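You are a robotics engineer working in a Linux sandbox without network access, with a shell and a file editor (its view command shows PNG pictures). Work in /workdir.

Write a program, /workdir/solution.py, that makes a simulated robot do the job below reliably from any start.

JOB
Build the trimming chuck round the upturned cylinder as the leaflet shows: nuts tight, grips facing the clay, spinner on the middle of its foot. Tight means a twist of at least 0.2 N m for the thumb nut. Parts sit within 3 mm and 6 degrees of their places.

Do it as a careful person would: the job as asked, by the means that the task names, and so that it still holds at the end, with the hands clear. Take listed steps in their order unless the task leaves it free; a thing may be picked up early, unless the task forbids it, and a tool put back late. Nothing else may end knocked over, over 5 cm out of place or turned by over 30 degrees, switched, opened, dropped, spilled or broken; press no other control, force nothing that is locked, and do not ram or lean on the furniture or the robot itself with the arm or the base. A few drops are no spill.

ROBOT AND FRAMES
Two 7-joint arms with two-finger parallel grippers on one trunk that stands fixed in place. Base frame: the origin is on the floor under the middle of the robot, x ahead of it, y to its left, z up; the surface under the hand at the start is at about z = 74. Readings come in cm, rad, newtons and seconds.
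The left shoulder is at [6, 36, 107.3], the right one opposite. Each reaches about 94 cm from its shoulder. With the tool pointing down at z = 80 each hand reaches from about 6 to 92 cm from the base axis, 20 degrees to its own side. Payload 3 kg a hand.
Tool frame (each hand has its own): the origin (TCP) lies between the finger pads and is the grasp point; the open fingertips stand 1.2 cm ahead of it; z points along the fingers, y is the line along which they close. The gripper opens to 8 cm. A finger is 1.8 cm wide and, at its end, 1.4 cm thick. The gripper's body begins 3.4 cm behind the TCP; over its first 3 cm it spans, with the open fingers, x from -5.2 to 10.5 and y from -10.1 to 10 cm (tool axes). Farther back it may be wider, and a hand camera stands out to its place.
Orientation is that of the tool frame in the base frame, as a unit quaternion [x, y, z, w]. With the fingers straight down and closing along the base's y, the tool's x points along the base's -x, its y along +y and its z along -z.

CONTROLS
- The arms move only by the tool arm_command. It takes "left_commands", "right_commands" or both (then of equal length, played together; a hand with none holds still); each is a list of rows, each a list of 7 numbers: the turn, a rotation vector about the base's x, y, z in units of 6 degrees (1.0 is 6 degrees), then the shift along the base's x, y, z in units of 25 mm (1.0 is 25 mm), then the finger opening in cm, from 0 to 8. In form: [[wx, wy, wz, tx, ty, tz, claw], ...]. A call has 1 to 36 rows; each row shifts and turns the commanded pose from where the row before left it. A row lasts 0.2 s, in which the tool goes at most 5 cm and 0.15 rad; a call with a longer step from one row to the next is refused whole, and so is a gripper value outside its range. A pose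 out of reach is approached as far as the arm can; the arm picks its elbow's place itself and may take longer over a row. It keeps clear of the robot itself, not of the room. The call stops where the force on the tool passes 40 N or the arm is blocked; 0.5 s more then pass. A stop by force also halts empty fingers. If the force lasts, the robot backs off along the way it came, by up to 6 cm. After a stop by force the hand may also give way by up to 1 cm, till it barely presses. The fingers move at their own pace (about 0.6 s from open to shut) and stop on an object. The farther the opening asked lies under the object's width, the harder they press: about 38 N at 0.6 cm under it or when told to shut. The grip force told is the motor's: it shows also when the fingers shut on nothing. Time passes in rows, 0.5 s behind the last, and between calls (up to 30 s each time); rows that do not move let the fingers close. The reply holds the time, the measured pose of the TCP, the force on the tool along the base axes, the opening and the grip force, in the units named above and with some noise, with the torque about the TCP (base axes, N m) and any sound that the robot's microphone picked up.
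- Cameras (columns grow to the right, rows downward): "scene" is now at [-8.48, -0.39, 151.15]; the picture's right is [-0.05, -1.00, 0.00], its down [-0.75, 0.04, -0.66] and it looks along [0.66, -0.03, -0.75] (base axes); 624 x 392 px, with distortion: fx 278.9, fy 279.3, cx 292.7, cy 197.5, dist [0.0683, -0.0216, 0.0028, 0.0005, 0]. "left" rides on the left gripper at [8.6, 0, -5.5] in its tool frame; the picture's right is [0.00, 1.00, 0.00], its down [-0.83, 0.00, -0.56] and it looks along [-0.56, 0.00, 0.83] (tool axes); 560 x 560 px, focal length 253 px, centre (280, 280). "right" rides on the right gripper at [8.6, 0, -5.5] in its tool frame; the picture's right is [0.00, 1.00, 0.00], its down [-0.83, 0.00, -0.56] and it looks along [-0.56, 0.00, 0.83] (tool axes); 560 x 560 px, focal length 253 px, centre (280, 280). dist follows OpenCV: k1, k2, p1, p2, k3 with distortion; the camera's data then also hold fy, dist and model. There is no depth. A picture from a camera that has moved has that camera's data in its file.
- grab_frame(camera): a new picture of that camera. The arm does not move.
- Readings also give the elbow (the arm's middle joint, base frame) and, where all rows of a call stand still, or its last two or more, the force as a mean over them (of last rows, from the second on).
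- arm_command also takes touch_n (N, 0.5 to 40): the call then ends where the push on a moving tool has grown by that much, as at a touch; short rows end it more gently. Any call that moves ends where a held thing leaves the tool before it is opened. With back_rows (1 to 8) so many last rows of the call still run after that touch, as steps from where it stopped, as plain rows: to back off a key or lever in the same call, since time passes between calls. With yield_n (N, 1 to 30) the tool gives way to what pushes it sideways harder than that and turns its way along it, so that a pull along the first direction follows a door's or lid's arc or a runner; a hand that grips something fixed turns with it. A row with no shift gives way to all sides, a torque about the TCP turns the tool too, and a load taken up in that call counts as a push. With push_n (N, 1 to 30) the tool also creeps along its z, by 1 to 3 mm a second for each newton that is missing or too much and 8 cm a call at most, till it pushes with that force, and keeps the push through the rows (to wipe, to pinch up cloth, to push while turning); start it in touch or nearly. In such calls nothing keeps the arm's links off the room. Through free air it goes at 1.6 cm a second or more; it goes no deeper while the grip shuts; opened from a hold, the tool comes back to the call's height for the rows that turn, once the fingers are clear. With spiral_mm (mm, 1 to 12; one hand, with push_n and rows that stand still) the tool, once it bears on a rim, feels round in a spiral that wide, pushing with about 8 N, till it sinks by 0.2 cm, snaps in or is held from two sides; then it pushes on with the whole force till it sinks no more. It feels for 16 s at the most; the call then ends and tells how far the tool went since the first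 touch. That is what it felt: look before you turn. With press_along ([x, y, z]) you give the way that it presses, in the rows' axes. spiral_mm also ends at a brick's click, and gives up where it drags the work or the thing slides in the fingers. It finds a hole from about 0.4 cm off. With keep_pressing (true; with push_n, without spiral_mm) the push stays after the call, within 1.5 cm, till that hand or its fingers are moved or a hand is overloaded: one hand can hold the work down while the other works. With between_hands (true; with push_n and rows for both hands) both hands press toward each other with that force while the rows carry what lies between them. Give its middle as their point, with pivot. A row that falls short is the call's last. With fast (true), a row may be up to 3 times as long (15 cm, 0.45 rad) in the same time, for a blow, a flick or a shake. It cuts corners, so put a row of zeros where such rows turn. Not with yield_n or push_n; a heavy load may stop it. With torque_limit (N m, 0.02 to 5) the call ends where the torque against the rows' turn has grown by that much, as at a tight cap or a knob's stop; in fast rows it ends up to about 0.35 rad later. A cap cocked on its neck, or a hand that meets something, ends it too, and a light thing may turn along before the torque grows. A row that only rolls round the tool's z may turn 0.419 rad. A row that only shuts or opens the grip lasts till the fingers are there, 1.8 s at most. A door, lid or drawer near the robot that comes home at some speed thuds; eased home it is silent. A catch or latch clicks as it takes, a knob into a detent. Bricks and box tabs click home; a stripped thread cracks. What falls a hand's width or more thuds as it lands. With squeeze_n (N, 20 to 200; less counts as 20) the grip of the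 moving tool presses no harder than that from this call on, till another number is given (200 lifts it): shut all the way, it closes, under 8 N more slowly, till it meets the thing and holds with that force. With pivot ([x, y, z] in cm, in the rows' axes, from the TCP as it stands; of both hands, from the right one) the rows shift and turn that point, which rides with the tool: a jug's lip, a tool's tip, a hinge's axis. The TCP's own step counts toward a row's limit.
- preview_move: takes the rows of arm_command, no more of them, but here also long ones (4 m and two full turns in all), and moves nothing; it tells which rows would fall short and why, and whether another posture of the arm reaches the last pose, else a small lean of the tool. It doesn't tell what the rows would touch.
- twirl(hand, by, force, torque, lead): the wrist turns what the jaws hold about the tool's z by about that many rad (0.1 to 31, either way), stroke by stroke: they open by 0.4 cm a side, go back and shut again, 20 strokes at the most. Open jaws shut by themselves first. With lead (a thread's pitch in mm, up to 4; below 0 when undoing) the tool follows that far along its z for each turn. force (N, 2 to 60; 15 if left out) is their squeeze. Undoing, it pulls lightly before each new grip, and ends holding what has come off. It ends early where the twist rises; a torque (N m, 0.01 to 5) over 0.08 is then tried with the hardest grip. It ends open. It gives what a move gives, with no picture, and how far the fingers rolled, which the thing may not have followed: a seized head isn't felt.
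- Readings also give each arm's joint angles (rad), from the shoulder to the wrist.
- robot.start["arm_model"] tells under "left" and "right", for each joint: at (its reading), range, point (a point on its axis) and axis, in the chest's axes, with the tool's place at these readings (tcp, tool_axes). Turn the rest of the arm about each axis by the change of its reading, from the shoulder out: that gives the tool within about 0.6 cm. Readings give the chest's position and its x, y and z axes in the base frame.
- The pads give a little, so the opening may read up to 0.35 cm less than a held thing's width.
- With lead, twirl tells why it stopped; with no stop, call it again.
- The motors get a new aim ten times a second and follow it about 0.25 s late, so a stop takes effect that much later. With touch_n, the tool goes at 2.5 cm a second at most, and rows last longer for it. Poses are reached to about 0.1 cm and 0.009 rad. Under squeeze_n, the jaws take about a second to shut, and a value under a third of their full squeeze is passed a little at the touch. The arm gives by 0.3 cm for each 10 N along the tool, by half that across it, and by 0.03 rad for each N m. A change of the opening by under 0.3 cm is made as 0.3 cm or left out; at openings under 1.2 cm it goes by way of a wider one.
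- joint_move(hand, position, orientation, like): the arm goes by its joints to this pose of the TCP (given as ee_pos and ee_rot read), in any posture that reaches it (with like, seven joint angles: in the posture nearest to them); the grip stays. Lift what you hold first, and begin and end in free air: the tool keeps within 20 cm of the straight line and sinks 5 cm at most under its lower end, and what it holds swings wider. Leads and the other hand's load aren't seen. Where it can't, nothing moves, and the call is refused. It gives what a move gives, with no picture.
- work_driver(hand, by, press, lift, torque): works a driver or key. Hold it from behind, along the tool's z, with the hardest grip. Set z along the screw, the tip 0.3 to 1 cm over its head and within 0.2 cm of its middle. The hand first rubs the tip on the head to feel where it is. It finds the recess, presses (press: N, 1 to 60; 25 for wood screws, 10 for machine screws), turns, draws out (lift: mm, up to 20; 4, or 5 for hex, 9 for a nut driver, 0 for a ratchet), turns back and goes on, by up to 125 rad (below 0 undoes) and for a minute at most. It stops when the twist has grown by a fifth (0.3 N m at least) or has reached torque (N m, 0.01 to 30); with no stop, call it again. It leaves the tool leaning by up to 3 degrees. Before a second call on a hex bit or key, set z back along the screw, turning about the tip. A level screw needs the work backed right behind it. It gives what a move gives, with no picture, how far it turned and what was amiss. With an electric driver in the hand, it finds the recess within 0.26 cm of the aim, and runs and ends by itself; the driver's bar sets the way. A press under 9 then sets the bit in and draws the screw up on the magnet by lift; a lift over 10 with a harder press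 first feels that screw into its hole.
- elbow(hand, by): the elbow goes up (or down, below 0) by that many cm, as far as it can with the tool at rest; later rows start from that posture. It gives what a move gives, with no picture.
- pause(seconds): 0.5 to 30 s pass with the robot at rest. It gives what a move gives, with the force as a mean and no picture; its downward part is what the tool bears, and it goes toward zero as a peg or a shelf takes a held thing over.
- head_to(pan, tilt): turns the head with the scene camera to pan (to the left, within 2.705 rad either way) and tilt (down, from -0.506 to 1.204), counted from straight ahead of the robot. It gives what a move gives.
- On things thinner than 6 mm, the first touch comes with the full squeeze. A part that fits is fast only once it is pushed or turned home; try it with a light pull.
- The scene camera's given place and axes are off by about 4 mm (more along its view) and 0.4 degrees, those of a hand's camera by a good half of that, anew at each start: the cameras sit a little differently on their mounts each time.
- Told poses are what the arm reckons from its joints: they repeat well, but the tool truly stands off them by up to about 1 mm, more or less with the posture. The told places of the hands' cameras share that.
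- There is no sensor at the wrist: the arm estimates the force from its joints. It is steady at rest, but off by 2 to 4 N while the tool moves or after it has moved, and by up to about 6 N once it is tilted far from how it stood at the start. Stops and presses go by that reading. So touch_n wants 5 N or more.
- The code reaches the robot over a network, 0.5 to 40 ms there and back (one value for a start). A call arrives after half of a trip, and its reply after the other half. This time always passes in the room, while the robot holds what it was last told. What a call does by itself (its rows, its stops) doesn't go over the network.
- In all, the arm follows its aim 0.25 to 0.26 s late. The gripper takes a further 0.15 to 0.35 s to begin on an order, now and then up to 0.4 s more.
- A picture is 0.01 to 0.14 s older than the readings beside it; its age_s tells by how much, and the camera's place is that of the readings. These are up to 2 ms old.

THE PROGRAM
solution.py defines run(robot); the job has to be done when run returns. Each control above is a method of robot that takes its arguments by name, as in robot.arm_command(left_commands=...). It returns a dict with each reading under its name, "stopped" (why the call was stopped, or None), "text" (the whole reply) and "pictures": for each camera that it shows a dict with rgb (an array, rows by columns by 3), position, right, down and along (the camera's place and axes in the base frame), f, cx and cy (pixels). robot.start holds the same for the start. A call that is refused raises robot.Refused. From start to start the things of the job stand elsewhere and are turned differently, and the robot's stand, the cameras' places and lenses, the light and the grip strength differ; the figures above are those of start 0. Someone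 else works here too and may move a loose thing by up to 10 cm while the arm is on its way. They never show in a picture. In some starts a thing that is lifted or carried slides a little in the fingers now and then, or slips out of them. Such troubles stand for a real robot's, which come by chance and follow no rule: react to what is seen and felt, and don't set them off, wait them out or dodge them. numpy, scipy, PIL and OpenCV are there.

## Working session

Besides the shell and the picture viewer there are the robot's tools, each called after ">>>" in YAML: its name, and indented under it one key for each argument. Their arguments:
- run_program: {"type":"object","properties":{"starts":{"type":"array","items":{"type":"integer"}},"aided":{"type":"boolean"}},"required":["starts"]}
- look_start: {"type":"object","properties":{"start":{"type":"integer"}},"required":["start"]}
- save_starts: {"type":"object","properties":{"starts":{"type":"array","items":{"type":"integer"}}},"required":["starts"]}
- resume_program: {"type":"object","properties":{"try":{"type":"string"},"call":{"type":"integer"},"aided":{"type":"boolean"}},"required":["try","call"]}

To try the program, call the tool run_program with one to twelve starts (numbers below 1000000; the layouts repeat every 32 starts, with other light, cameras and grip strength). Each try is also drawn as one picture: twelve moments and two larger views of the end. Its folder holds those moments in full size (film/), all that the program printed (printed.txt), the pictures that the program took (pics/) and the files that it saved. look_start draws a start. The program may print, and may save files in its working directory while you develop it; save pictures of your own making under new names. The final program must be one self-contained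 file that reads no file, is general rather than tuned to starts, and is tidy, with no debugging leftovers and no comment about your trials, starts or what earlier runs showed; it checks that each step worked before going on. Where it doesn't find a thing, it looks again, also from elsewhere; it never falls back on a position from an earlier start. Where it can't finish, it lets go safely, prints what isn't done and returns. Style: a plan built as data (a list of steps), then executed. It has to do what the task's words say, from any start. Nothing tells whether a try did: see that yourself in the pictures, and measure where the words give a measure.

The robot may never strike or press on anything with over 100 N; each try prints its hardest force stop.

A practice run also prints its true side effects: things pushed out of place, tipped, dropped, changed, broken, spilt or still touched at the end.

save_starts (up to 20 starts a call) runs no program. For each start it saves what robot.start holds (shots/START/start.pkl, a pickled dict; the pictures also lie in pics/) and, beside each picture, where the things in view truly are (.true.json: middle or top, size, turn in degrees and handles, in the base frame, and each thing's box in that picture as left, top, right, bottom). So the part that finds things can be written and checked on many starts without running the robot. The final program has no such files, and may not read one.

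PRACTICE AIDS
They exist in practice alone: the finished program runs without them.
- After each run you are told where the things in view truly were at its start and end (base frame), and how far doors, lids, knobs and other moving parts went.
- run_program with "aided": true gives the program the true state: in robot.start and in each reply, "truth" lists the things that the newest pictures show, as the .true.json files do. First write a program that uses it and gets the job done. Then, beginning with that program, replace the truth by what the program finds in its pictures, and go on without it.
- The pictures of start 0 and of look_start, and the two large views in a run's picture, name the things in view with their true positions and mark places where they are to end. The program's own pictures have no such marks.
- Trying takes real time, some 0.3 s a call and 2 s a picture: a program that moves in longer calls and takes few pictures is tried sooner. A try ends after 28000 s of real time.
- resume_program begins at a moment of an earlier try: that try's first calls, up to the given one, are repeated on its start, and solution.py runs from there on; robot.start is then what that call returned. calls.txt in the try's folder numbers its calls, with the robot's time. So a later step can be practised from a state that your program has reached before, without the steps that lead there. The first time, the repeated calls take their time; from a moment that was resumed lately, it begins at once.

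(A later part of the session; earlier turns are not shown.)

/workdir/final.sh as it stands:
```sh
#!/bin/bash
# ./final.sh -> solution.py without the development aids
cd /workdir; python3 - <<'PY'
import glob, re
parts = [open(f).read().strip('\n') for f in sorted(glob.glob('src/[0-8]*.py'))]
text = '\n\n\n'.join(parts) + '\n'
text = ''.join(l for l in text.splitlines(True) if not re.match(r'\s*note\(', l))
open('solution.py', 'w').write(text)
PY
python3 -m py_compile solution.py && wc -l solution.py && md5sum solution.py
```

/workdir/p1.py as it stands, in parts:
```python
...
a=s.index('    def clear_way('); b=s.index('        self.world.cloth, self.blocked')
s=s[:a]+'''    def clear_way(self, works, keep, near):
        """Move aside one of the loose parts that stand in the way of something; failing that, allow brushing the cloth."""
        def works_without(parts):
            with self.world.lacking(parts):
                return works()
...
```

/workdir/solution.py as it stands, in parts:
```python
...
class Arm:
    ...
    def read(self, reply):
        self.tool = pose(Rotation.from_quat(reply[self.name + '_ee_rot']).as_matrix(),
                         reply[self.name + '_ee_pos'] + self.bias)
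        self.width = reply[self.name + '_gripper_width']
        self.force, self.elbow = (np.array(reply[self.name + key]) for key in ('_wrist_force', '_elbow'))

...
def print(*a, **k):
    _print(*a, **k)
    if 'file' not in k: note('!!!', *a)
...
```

```bash
cd /workdir; cat src/30_vision.py src/50_arm.py
```

```text
# --------------------------------------------------------------------------------- vision

def ramp(value, low, high):
    return np.clip((value - low) / (high - low), 0, 1)


# Colour classes from a = log(red / green), b = log(blue / green) and log brightness, all
# counted from the grey of the table.
COLOURS = {
    'blue': lambda a, b, light: ramp(b - a, 0.25, 0.55),
    'red': lambda a, b, light: ramp(a + 0.2 * np.minimum(b + 0.3, 0), 0.35, 0.6),
    'yellow': lambda a, b, light: ramp(-b - 1.5 * a, 0.1, 0.25) * ramp(-b, 0.05, 0.2),
    'wood': lambda a, b, light: ramp(-b, 0.14, 0.22) * ramp(-b, 0.6, 0.45) * ramp(a, 0.5, 0.35),
    'clay': lambda a, b, light: ramp(a - b, 0.07, 0.13) * ramp(a - b, 0.46, 0.36),
    'black': lambda a, b, light: ramp(light, -0.18, -0.4) * ramp(b - 0.25 * np.minimum(light + 0.7, 0), -0.02, 0.04)
    * ramp(np.abs(b - a), 0.35, 0.22),
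    'steel': lambda a, b, light: ramp(np.abs(a - b), 0.35, 0.2) * ramp(light, -0.8, -0.55),
    'purple': lambda a, b, light: ramp(np.minimum(a, b), 0.15, 0.3),
    None: lambda a, b, light: 0 * a,
}


class Camera:
    """What is learnt about a hand camera: its colour cast and how it truly sits on its mount."""

    def __init__(self):
        self.mount = np.eye(4)
        self.casts = []


class View:
    """One picture of a hand camera, with the pose of the tool that took it."""

    def __init__(self, picture, camera, width):
        axes = np.c_[picture['right'], picture['down'], picture['along']]
        self.told = pose(Rotation.from_matrix(axes).as_matrix(), picture['position'])
        self.tool = self.told @ inverse(CAMERA_MOUNT)
        self.camera = camera
        self.f, self.middle = picture['f'], np.array([picture['cx'], picture['cy']]) - 0.5
        self.rgb = cv2.GaussianBlur(picture['rgb'].astype(np.float32), (0, 0), 0.6)
        self.hand = [s.at(self.tool) for s in finger_solids(width) + [PALM]]
        self.maps = {}
        camera.casts.append(np.median(self.chroma()[:330:4, ::4, :2], (0, 1)))

    @property
    def frame(self):
        return self.told @ self.camera.mount

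    @property
    def eye(self):
        return self.frame[:3, 3]

    def chroma(self):
        log = np.log(cv2.GaussianBlur(self.rgb, (0, 0), 0.5) + 4)
        light = log[..., 1] - np.median(log[:330:4, ::4, 1])
        return np.dstack([log[..., 0] - log[..., 1], log[..., 2] - log[..., 1], light])

    def colour(self, name):
        if name not in self.maps:
            a, b, light = np.moveaxis(self.chroma(), 2, 0)
            cast = np.median(self.camera.casts[:6], 0)
            self.maps[name] = COLOURS[name](a - cast[0], b - cast[1], light).astype(np.float32)
        return self.maps[name]

    def edges(self, spread):
        """Edge strength in eight directions, spread over so many pixels."""
        if spread not in self.maps:
            log = np.log(cv2.GaussianBlur(self.rgb, (0, 0), 0.7) + 20)
            gx, gy = (cv2.Sobel(log, cv2.CV_32F, *order, scale=1 / 8) for order in ((1, 0), (0, 1)))
            xx, xy, yy = (gx * gx).mean(2), (gx * gy).mean(2), (gy * gy).mean(2)
            size, way = np.sqrt(xx + yy), np.arctan2(2 * xy, xx - yy)
            strength = size ** 2 / (size ** 2 + 0.025 ** 2)
            disc = cv2.getStructuringElement(cv2.MORPH_ELLIPSE, (2 * spread + 1,) * 2)
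            self.maps[spread] = np.array([
                cv2.dilate((255 * strength * ramp(np.cos(way - k * np.pi / 4), 0.5, 0.9)).astype(np.uint8), disc)
                for k in range(8)])
        return self.maps[spread]

    def project(self, points):
        local = apply(inverse(self.frame), points)
        depth = np.maximum(local[..., 2], 0.01)
        return local[..., :2] / depth[..., None] * self.f + self.middle, depth

    def inside(self, pixels):
        return ((pixels > 4) & (pixels < 2 * self.middle - 4)).all(-1)

    def sees(self, points, screens=()):
        """Which points lie in the picture with neither the hand nor a screen before them."""
        seen, eye = self.inside(self.project(points)[0]), self.eye
        rays = unit(points - eye)
        solids = self.hand + list(screens)
        offsets = np.array([solid.centre for solid in solids]) - eye
        radii = np.array([solid.radius for solid in solids])
        square_tangents = (offsets ** 2).sum(1) - radii ** 2
        grazed = offsets @ rays.T > np.where(square_tangents > 0, np.sqrt(np.abs(square_tangents)), -1e9)[:, None]
        for k in np.flatnonzero(grazed.any(1)):
            some = seen & grazed[k]
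            seen[some] = ~solids[k].hides(eye, points[some] - 0.12 * rays[some], 0.03)
        return seen

    def sample(self, image, pixels):
        pixels = np.clip(pixels, -9, 2000).astype(np.float32)
        return cv2.remap(image, pixels, None, cv2.INTER_LINEAR, borderMode=cv2.BORDER_REPLICATE)


Trace = namedtuple('Trace', 'points pixels normal pull sort outline weight')


def trace(shape, T, view, screens=()):
    """The edge points that a shape in pose T shows in a view.

    normal points across the edge in the picture; pull is the shift along it per cm of motion.
    """
    eye, points = view.eye, apply(T, shape.rim)
    along, one, two, out = np.moveaxis(shape.vectors @ T[:3, :3].T, 1, 0)
    ray = unit(eye - points)
    facing = np.sort([(one * ray).sum(1), (two * ray).sum(1)], 0)
    outline = (facing[0] <= 0) & (facing[1] > 0) & (shape.sort <= CREASE)
    keep = outline | (shape.sort == CREASE) & (facing[0] > 0.1) | (shape.sort > CREASE) & (facing[0] > 0.25)
    plane = np.cross(ray, along)
    visible_length = shape.length * norm(plane)
    if shape.colour == 'steel':
        outline, end = keep & (np.maximum(one[:, 2], two[:, 2]) > 0.7), np.abs(shape.vectors[:, 0, 2]) < 0.5
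        out = np.where(outline[:, None], np.where(one[:, 2:] > two[:, 2:], two, one), out)
        near = dot(out, ray) > 0.3
        points -= CHAMFER * np.where(near[:, None], one + two - out, out) * (outline & end)[:, None]
        visible_length *= np.where(outline, np.where(end, 1 - 0.4 * near, 0.4), 0.2)
    plane = unit(plane) * np.sign((plane * out).sum(1))[:, None]
    keep[keep] = view.sees(points[keep], screens) if keep.any() else False
    if len(shape.solids) > 1:
        for solid in shape.at(T):
            keep[keep] = ~solid.hides(eye, points[keep] + 0.03 * (ray + plane)[keep], -0.01)
            some = keep & outline
            outline[some] = ~solid.hides(eye, points[some] + 0.1 * plane[some] - 30 * ray[some], -0.01)
    pixels, depth = view.project(points[keep])
    across = (plane[keep] @ view.frame[:3, :3])[:, :2]
    pull = plane[keep] * (view.f / depth / np.maximum(norm(across), 0.1))[:, None]
    weight = np.minimum(visible_length[keep] * view.f / depth / 5, 1)
    return Trace(points[keep], pixels, unit(across), pull, shape.sort[keep], outline[keep], weight)


def measure(shape, view, edge, reach):
    """Offset in pixels of the likeliest edge within reach of each traced point, and how clear it is."""
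    steps = span(reach + 2, 0.5)
    across = edge.pixels[:, None] + steps[:, None] * edge.normal[:, None]
    along = edge.normal[:, None, ::-1] * [1, -1]
    strip = sum(view.sample(view.rgb, across + k * along) for k in (-1.2, 0, 1.2)) / 3
    strip /= strip.mean((1, 2), keepdims=True) + 20
    slope = strip[:, 5:-3] - strip[:, 3:-5]
    size = np.sqrt((slope ** 2).mean(2))
    grey = strip.mean(2)
    line = edge.sort == LINE
    size[line] = np.maximum((grey[:, :-8] + grey[:, 8:]) / 2 - grey[:, 4:-4], 0)[line]
    trust = np.ones_like(size)
    hole = edge.sort == HOLE
    trust[hole] = np.where(slope.mean(2) > 0, 1, 0.25)[hole]
    if shape.colour not in (None, 'steel', 'black'):
        tint = view.sample(view.colour(shape.colour), across)
        inner, outer = tint[:, :-8], tint[:, 8:]
        trust[edge.outline] = (0.3 + 0.4 * inner + 0.3 * np.maximum(inner - outer, 0))[edge.outline]
    steps = steps[4:-4]
    peak = np.zeros(size.shape, bool)
    peak[:, 1:-1] = (size[:, 1:-1] >= size[:, :-2]) & (size[:, 1:-1] > size[:, 2:])
    merit = peak * trust * size / (size + 0.06) * np.exp(-(steps / reach) ** 2)
    rows, best = np.arange(len(size)), merit.argmax(1).clip(1, len(steps) - 2)
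    before, top, after = (size[rows, best + k] for k in (-1, 0, 1))
    offset = steps[best] + 0.25 * np.clip((before - after) / (before - 2 * top + after - 1e-9), -1, 1)
    return offset, peak[rows, best] * trust[rows, best] * top ** 2 / (top ** 2 + 0.02 ** 2)


def sightings(shape, T, views, screens, slack):
    """Per view: the traced edges, their measured offsets and their weights in a fit."""
    for view in views:
        edge = trace(shape, T, view, screens)
        if len(edge.points) > 5:
            reach = np.clip(slack * np.median(norm(edge.pull)), 2, 14)
            offset, clear = measure(shape, view, edge, reach)
            yield view, edge, offset, edge.weight * clear, reach


FREE = (1, 1, 1, 15, 15, 15)
LEVEL = (1, 1, 0.02, 0.2, 0.2, 15)


def fit(shape, T, views, screens=(), sigma=FREE, axes=np.eye(3), slack=0.5):
    """Refine a pose.  sigma says how far it may be off along and about the given axes."""
    start, change = T, np.zeros(7)
    prior = np.diag(1 / np.r_[sigma, 0.25] ** 2)
    for share in (1, 1, 0.7, 0.5, 0.3, 0.15, 0, 0):
        rows = []
        for _, edge, offset, weight, reach in sightings(shape, T, views, screens, share * slack):
            lever = np.cross(edge.points - T[:3, 3], edge.pull) * np.radians(1)
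            rows.append(np.c_[edge.pull @ axes, lever @ axes, edge.outline, offset - change[6] * edge.outline,
                              weight, np.full(len(offset), reach)])
        if not rows:
            break
        J, offset, weight, reach = np.split(np.vstack(rows), [7, 8, 9], 1)
        step = np.zeros(7)
        for tolerance in (0.6, 0.4, 0.25):
            robust = weight / (1 + ((offset - J @ step[:, None]) / (tolerance * reach)) ** 2) ** 2 / (0.4 * reach) ** 2
            step = np.linalg.solve(J.T @ (robust * J) + prior, (J.T @ (robust * offset))[:, 0] - prior @ change)
        change += step
        T = pose(spin(axes @ change[3:6]) @ start[:3, :3], start[:3, 3] + axes @ change[:3])
    return T


def match(shape, T, views, screens=()):
    """How well the pictures bear out a pose: about 1 if they do, 0 or less if not; None if unseen."""
    gain = outline = tint = tinted = 0.0
    stains = []
    for view, edge, offset, weight, _ in sightings(shape, T, views, screens, 0):
        doubt = np.where(edge.outline | (edge.sort > CREASE), 0.35, 0.15)
        gain += (weight * np.exp(-(offset / 1.1) ** 2) - doubt * edge.weight).sum()
        outline += edge.weight[edge.outline | (edge.sort == LINE)].sum()
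        skin, normals = apply(T, shape.skin), shape.normals @ T[:3, :3].T
        shown = (dot(normals, unit(view.eye - skin)) > 0.2) & ((normals[:, 2] > 0.5) | (shape.colour != 'steel'))
        shown[shown] = view.sees(skin[shown], screens)
        if shown.any():
            pixels = view.project(skin[shown])[0][:, None]
            coloured = view.sample(view.colour(shape.colour), pixels)
            glare = view.sample(view.rgb, pixels).max(-1) > 248
            tint += np.maximum(coloured, glare).mean() * weight.sum()
            tinted += weight.sum()
            stains += list(coloured[shape.bare[shown], 0])
    if outline < 4:
        return None
    lacking = max(0, 0.7 - tint / (tinted + 1e-6)) if shape.colour else 0
    return gain / outline - lacking - 0.5 * ramp(np.mean(stains or 0), 0.6, 0.9)


def sweep(shape, R, centres, views, screens=(), slack=0.2):
    """A quick, rough match for one orientation at many places near each other."""
    middle = centres.mean(0)
    total, count = np.zeros(len(centres)), 3.0
    for view in views:
        edge = trace(shape, pose(R, middle), view, screens)
        if len(edge.points) < 6:
            continue
        some = np.random.default_rng(0).permutation(len(edge.points))[:90]
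        edge = Trace(*(field[some] for field in edge))
        spread = int(np.clip(round(slack * np.median(norm(edge.pull))), 1, 4))
        pixels = view.project(centres[:, None] - middle + edge.points)[0]
        column, row = np.moveaxis(pixels.round().astype(int).clip(0, len(view.rgb) - 1), 2, 0)
        way = np.round(np.arctan2(edge.normal[:, 1], edge.normal[:, 0]) / (np.pi / 8)).astype(int) % 8
        value = view.edges(spread)[way, row, column] / 255
        if shape.colour not in (None, 'steel'):
            inner, outer = (view.sample(view.colour(shape.colour), pixels + side * (spread + 1) * edge.normal)
                            for side in (-1, 1))
            value += edge.outline * (inner - 0.7 * outer)
        total += (value - 0.3) @ edge.weight
        count += edge.weight[edge.outline].sum()
    return total / count


def colour_map(colour, points, views, screens=()):
    """How much each point is of a colour, over all views that show it; nearer views count more."""
    total, count = np.zeros(len(points)), np.full(len(points), 1e-9)
    for view in views:
        column, row = view.project(points)[0].round().astype(int).clip(0, len(view.rgb) - 1).T
        weight = view.sees(points, screens) / norm(points - view.eye) ** 4
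        total += weight * view.colour(colour)[row, column]
        count += weight
    return total / count


def calibrate(camera, plate, views):
    """Find how a camera sits on its mount, from views of the plate's rings.  Returns the plate's pose."""
    change = np.zeros(10)
    prior = np.diag(1 / np.array([0.3, 0.3, 0.3, 0.3, 0.3, 0.3, 1, 1, 0.06, 1]) ** 2)
    camera.mount, start = np.eye(4), plate
    for slack in (0.5, 0.5, 0.4, 0.3, 0.2, 0.1, 0, 0):
        rows = []
        for view, edge, offset, weight, reach in sightings(RINGS, plate, views, PLATE.at(plate)[1:], slack):
            R = view.frame[:3, :3]
            lever = np.cross(edge.points - view.eye, edge.pull) * np.radians(1)
            yaw = np.cross(edge.points - plate[:3, 3], edge.pull) @ Z * np.radians(1)
            rows.append(np.c_[-edge.pull @ R, -lever @ R, edge.pull, yaw, offset, weight, np.full(len(offset), reach)])
        J, offset, weight, reach = np.split(np.vstack(rows), [10, 11, 12], 1)
        step = np.zeros(10)
        for tolerance in (0.8, 0.4, 0.25):
            robust = weight / (1 + ((offset - J @ step[:, None]) / (tolerance * reach)) ** 2) ** 2 / (0.6 * reach) ** 2
            step = np.linalg.solve(J.T @ (robust * J) + prior, (J.T @ (robust * offset))[:, 0] - prior @ change)
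        change += step
        camera.mount = pose(spin(change[3:6]), change[:3])
        plate = shifted(start, change[6:9]) @ pose(turn(Z, change[9]))
    return plate


# ------------------------------------------------------------------------------- the arms

def lean(T):
    return np.degrees(np.arccos(np.clip(-T[..., 2, 2], -1, 1)))


def backed(T, by):
    return shifted(T, -by * T[..., :3, 2])


def raised(T, by):
    return shifted(T, by * Z)


def skin_of(solids, step):
    return np.vstack([solid.surface(step)[:, :3] for solid in solids])


BODY_SKIN = np.vstack([skin_of(BODY[:1], 1.5), skin_of(BODY[1:], 0.6)])
FINGER_SKIN = skin_of(FINGER, 0.4)
PARKED_HAND = box((-6, 10.5), (-10.5, 10.5), (-35, 31), berth=(2, 6))

# spare is the reach that is left, roll counts from the middle of the last joint's range, bend lies
# between the tool and the line from the shoulder, and swivel tips the plane of the two from upright.
Posture = namedtuple('Posture', 'wrist spare roll bend swivel')


class Arm:
    """One arm with its gripper and camera."""

    def __init__(self, robot, name):
        self.robot, self.name = robot, name
        self.side = 1 if name == 'left' else -1
        self.shoulder = np.array([6, 36 * self.side, 107.3])
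        self.parking = pose(DOWN, (37, 42, 105) if name == 'left' else (56, -35, 104))
        self.camera, self.bias = Camera(), np.zeros(3)
        self.opening, self.load, self.load_width = 8, None, 0

    def read(self, reply):
        self.tool = pose(Rotation.from_quat(reply[self.name + '_ee_rot']).as_matrix(),
                         reply[self.name + '_ee_pos'] + self.bias)
        self.width = reply[self.name + '_gripper_width']
        self.force, self.elbow = (np.array(reply[self.name + key]) for key in ('_wrist_force', '_elbow'))

    def look(self):
        view = View(self.robot.grab_frame(camera=self.name)['pictures'][self.name], self.camera, self.width)
        self.bias = self.bias + view.tool[:3, 3] - self.tool[:3, 3]
        self.tool = view.tool
        return view

    def posture(self, T):
        """How the arm stands in some tool poses."""
        along = T[..., :3, 2]
        flange = T[..., :3, 3] - 20.7 * along
        line = unit(flange - self.shoulder)
        out = unit(line - along * dot(line, along)[..., None])
        aside = unit(np.cross(Z, line))
        wrist = flange - 8.8 * out
        roll = np.degrees(np.arctan2(dot(out, T[..., :3, 1]), dot(out, T[..., :3, 0])))
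        return Posture(wrist, 71.9 - norm(wrist - self.shoulder), wrap(roll + 180 + 45 * self.side),
                       angle(line, along), np.degrees(np.arctan2(dot(along, aside), dot(along, np.cross(aside, line)))))

    def leeway(self, T):
        """How far the arm is from each of its limits: 0 at the limit, 1 or more at ease."""
        _, spare, roll, bend, swivel = self.posture(T)
        return np.stack([(spare - 0.2) / 2.3, (155 - np.abs(roll)) / 55, (bend - 22) / 28, 1 - (swivel / 60) ** 2], -1)

    def strain(self, T):
        """A cost for coming near the arm's limits; infinite beyond them."""
        leeway = self.leeway(T)
        return np.where(leeway.min(-1) > 0, ramp(leeway, 1, 0) @ [1, 0.6, 1, 2.25], np.inf)

    def hand(self, tools, opening, load):
        """Balls (x, y, z, radius) that cover the hand, the wrist and a load in some tool poses."""
        finger = FINGER_SKIN + opening / 2 * Y
        groups = [(finger, 0), (finger * [-1, -1, 1], 0), (BODY_SKIN, 0.15)]
        if load:
            groups.append((apply(load.T, load.kind.shape.skin), 0))
        return np.vstack([np.c_[self.posture(np.array(tools)).wrist, np.full(len(tools), 6)]] + [
            np.c_[apply(T, points), np.full(len(points), radius)] for T in tools for points, radius in groups])

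    def glide(self, A, B, step=4.0, degrees=7.0):
        """Poses from A to B, one for each row, that turn the way round which the wrist allows."""
        def split(T):
            tip = align(-Z, T[:3, 2])
            return rotvec(tip), bearing(-(tip.T @ T[:3, 0])), self.posture(T).roll + bearing(T[:3, 3] - self.shoulder)

        (tip_a, yaw_a, wound_a), (tip_b, yaw_b, wound_b) = split(A), split(B)
        swing = wound_b - wound_a + wrap(yaw_b - yaw_a - wound_b + wound_a)
        count = int(max(apart(A, B)[0] / step, np.hypot(swing, norm(tip_b - tip_a)) / degrees)) + 1
        share = np.arange(1, count + 1) / count
        R = spin(tip_a + np.outer(share, tip_b - tip_a)) @ turn(Z, yaw_a + share * swing) @ DOWN
        return list(pose(R, A[:3, 3] + np.outer(share, B[:3, 3] - A[:3, 3])))

    def play(self, poses, **options):
        """Go through the poses, one a row.  Returns why the arm stopped early, or None."""
        poses = [self.tool] + self.glide(self.tool, poses[0], 4.5, 8.2)[:-1] + list(poses)
        rows = [[*rotvec(B[:3, :3] @ A[:3, :3].T) / 6, *(B[:3, 3] - A[:3, 3]) / 2.5, self.opening]
                for A, B in zip(poses, poses[1:] + poses[-1:])]
        for k in range(0, len(rows), 36):
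            reply = self.robot.arm_command(**{self.name + '_commands': np.array(rows[k:k + 36]).tolist()}, **options)
            self.read(reply)
            if reply['stopped']:
                return reply['stopped']
        return None

    def follow(self, poses, **options):
        """Go through the poses in free air."""
        stopped = self.play(poses, **options)
        if stopped or not close(self.tool, poses[-1], 1.5, 6):
            raise Trouble(f'the {self.name} arm did not get there: {stopped or "it fell short"}')

    def go(self, T, step=2.0, **options):
        self.follow(self.glide(self.tool, T, step), **options)

    def settle(self, T):
        """Take out what is left of a miss."""
        for _ in range(3):
            if not close(self.tool, T, 0.025, 0.3):
                self.go(T, 0.5)

    def feel(self, T, newtons, step=0.2):
        """Go toward a pose till the hand meets something."""
        return self.play(self.glide(self.tool, T, step), touch_n=newtons)

    def straddle(self, T, opening, start):
        """Bring the open fingers round a thing, straight from a pose near it."""
        self.opening = opening
        self.go(start)
        self.settle(start)
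        if self.feel(T, 8, 0.5):
            raise Trouble(f'the {self.name} fingers met something')
        self.settle(T)

    def set_fingers(self, opening, **options):
        self.opening = float(np.clip(opening, 0, 8))
        self.play([self.tool], **options)
```

```bash
cd /workdir; ./final.sh; awk 'length>120' solution.py; python3 -m pyflakes solution.py 2>&1 | head; grep -n 'note\|traceback\|truth\|open(' solution.py | head; cp solution.py final_A.py; python3 - <<'E'
import ast,re
src=open('solution.py').read(); t=ast.parse(src)
names=set()
for n in ast.walk(t):
    if isinstance(n,(ast.FunctionDef,ast.ClassDef)): names.add(n.name)
    if isinstance(n,ast.Name) and isinstance(n.ctx,ast.Store): names.add(n.id)
    if isinstance(n,ast.Attribute) and isinstance(n.ctx,ast.Store): names.add(n.attr)
print([n for n in names if len(re.findall(r'\b'+n+r'\b',src))<2])
for f in ast.walk(t):
    if isinstance(f,ast.FunctionDef):
        st={n.id for n in ast.walk(f) if isinstance(n,ast.Name) and isinstance(n.ctx,ast.Store)}|{a.arg for a in f.args.args}
        ld={n.id for n in ast.walk(f) if isinstance(n,ast.Name) and isinstance(n.ctx,ast.Load)}
        u=st-ld-{'_','self'}
        if u: print(f.name,u)
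E
```

```text
1951 solution.py
6574ba8405c4b140f8c8032d03421f7b  solution.py
python3.13: No module named pyflakes
['run']
```

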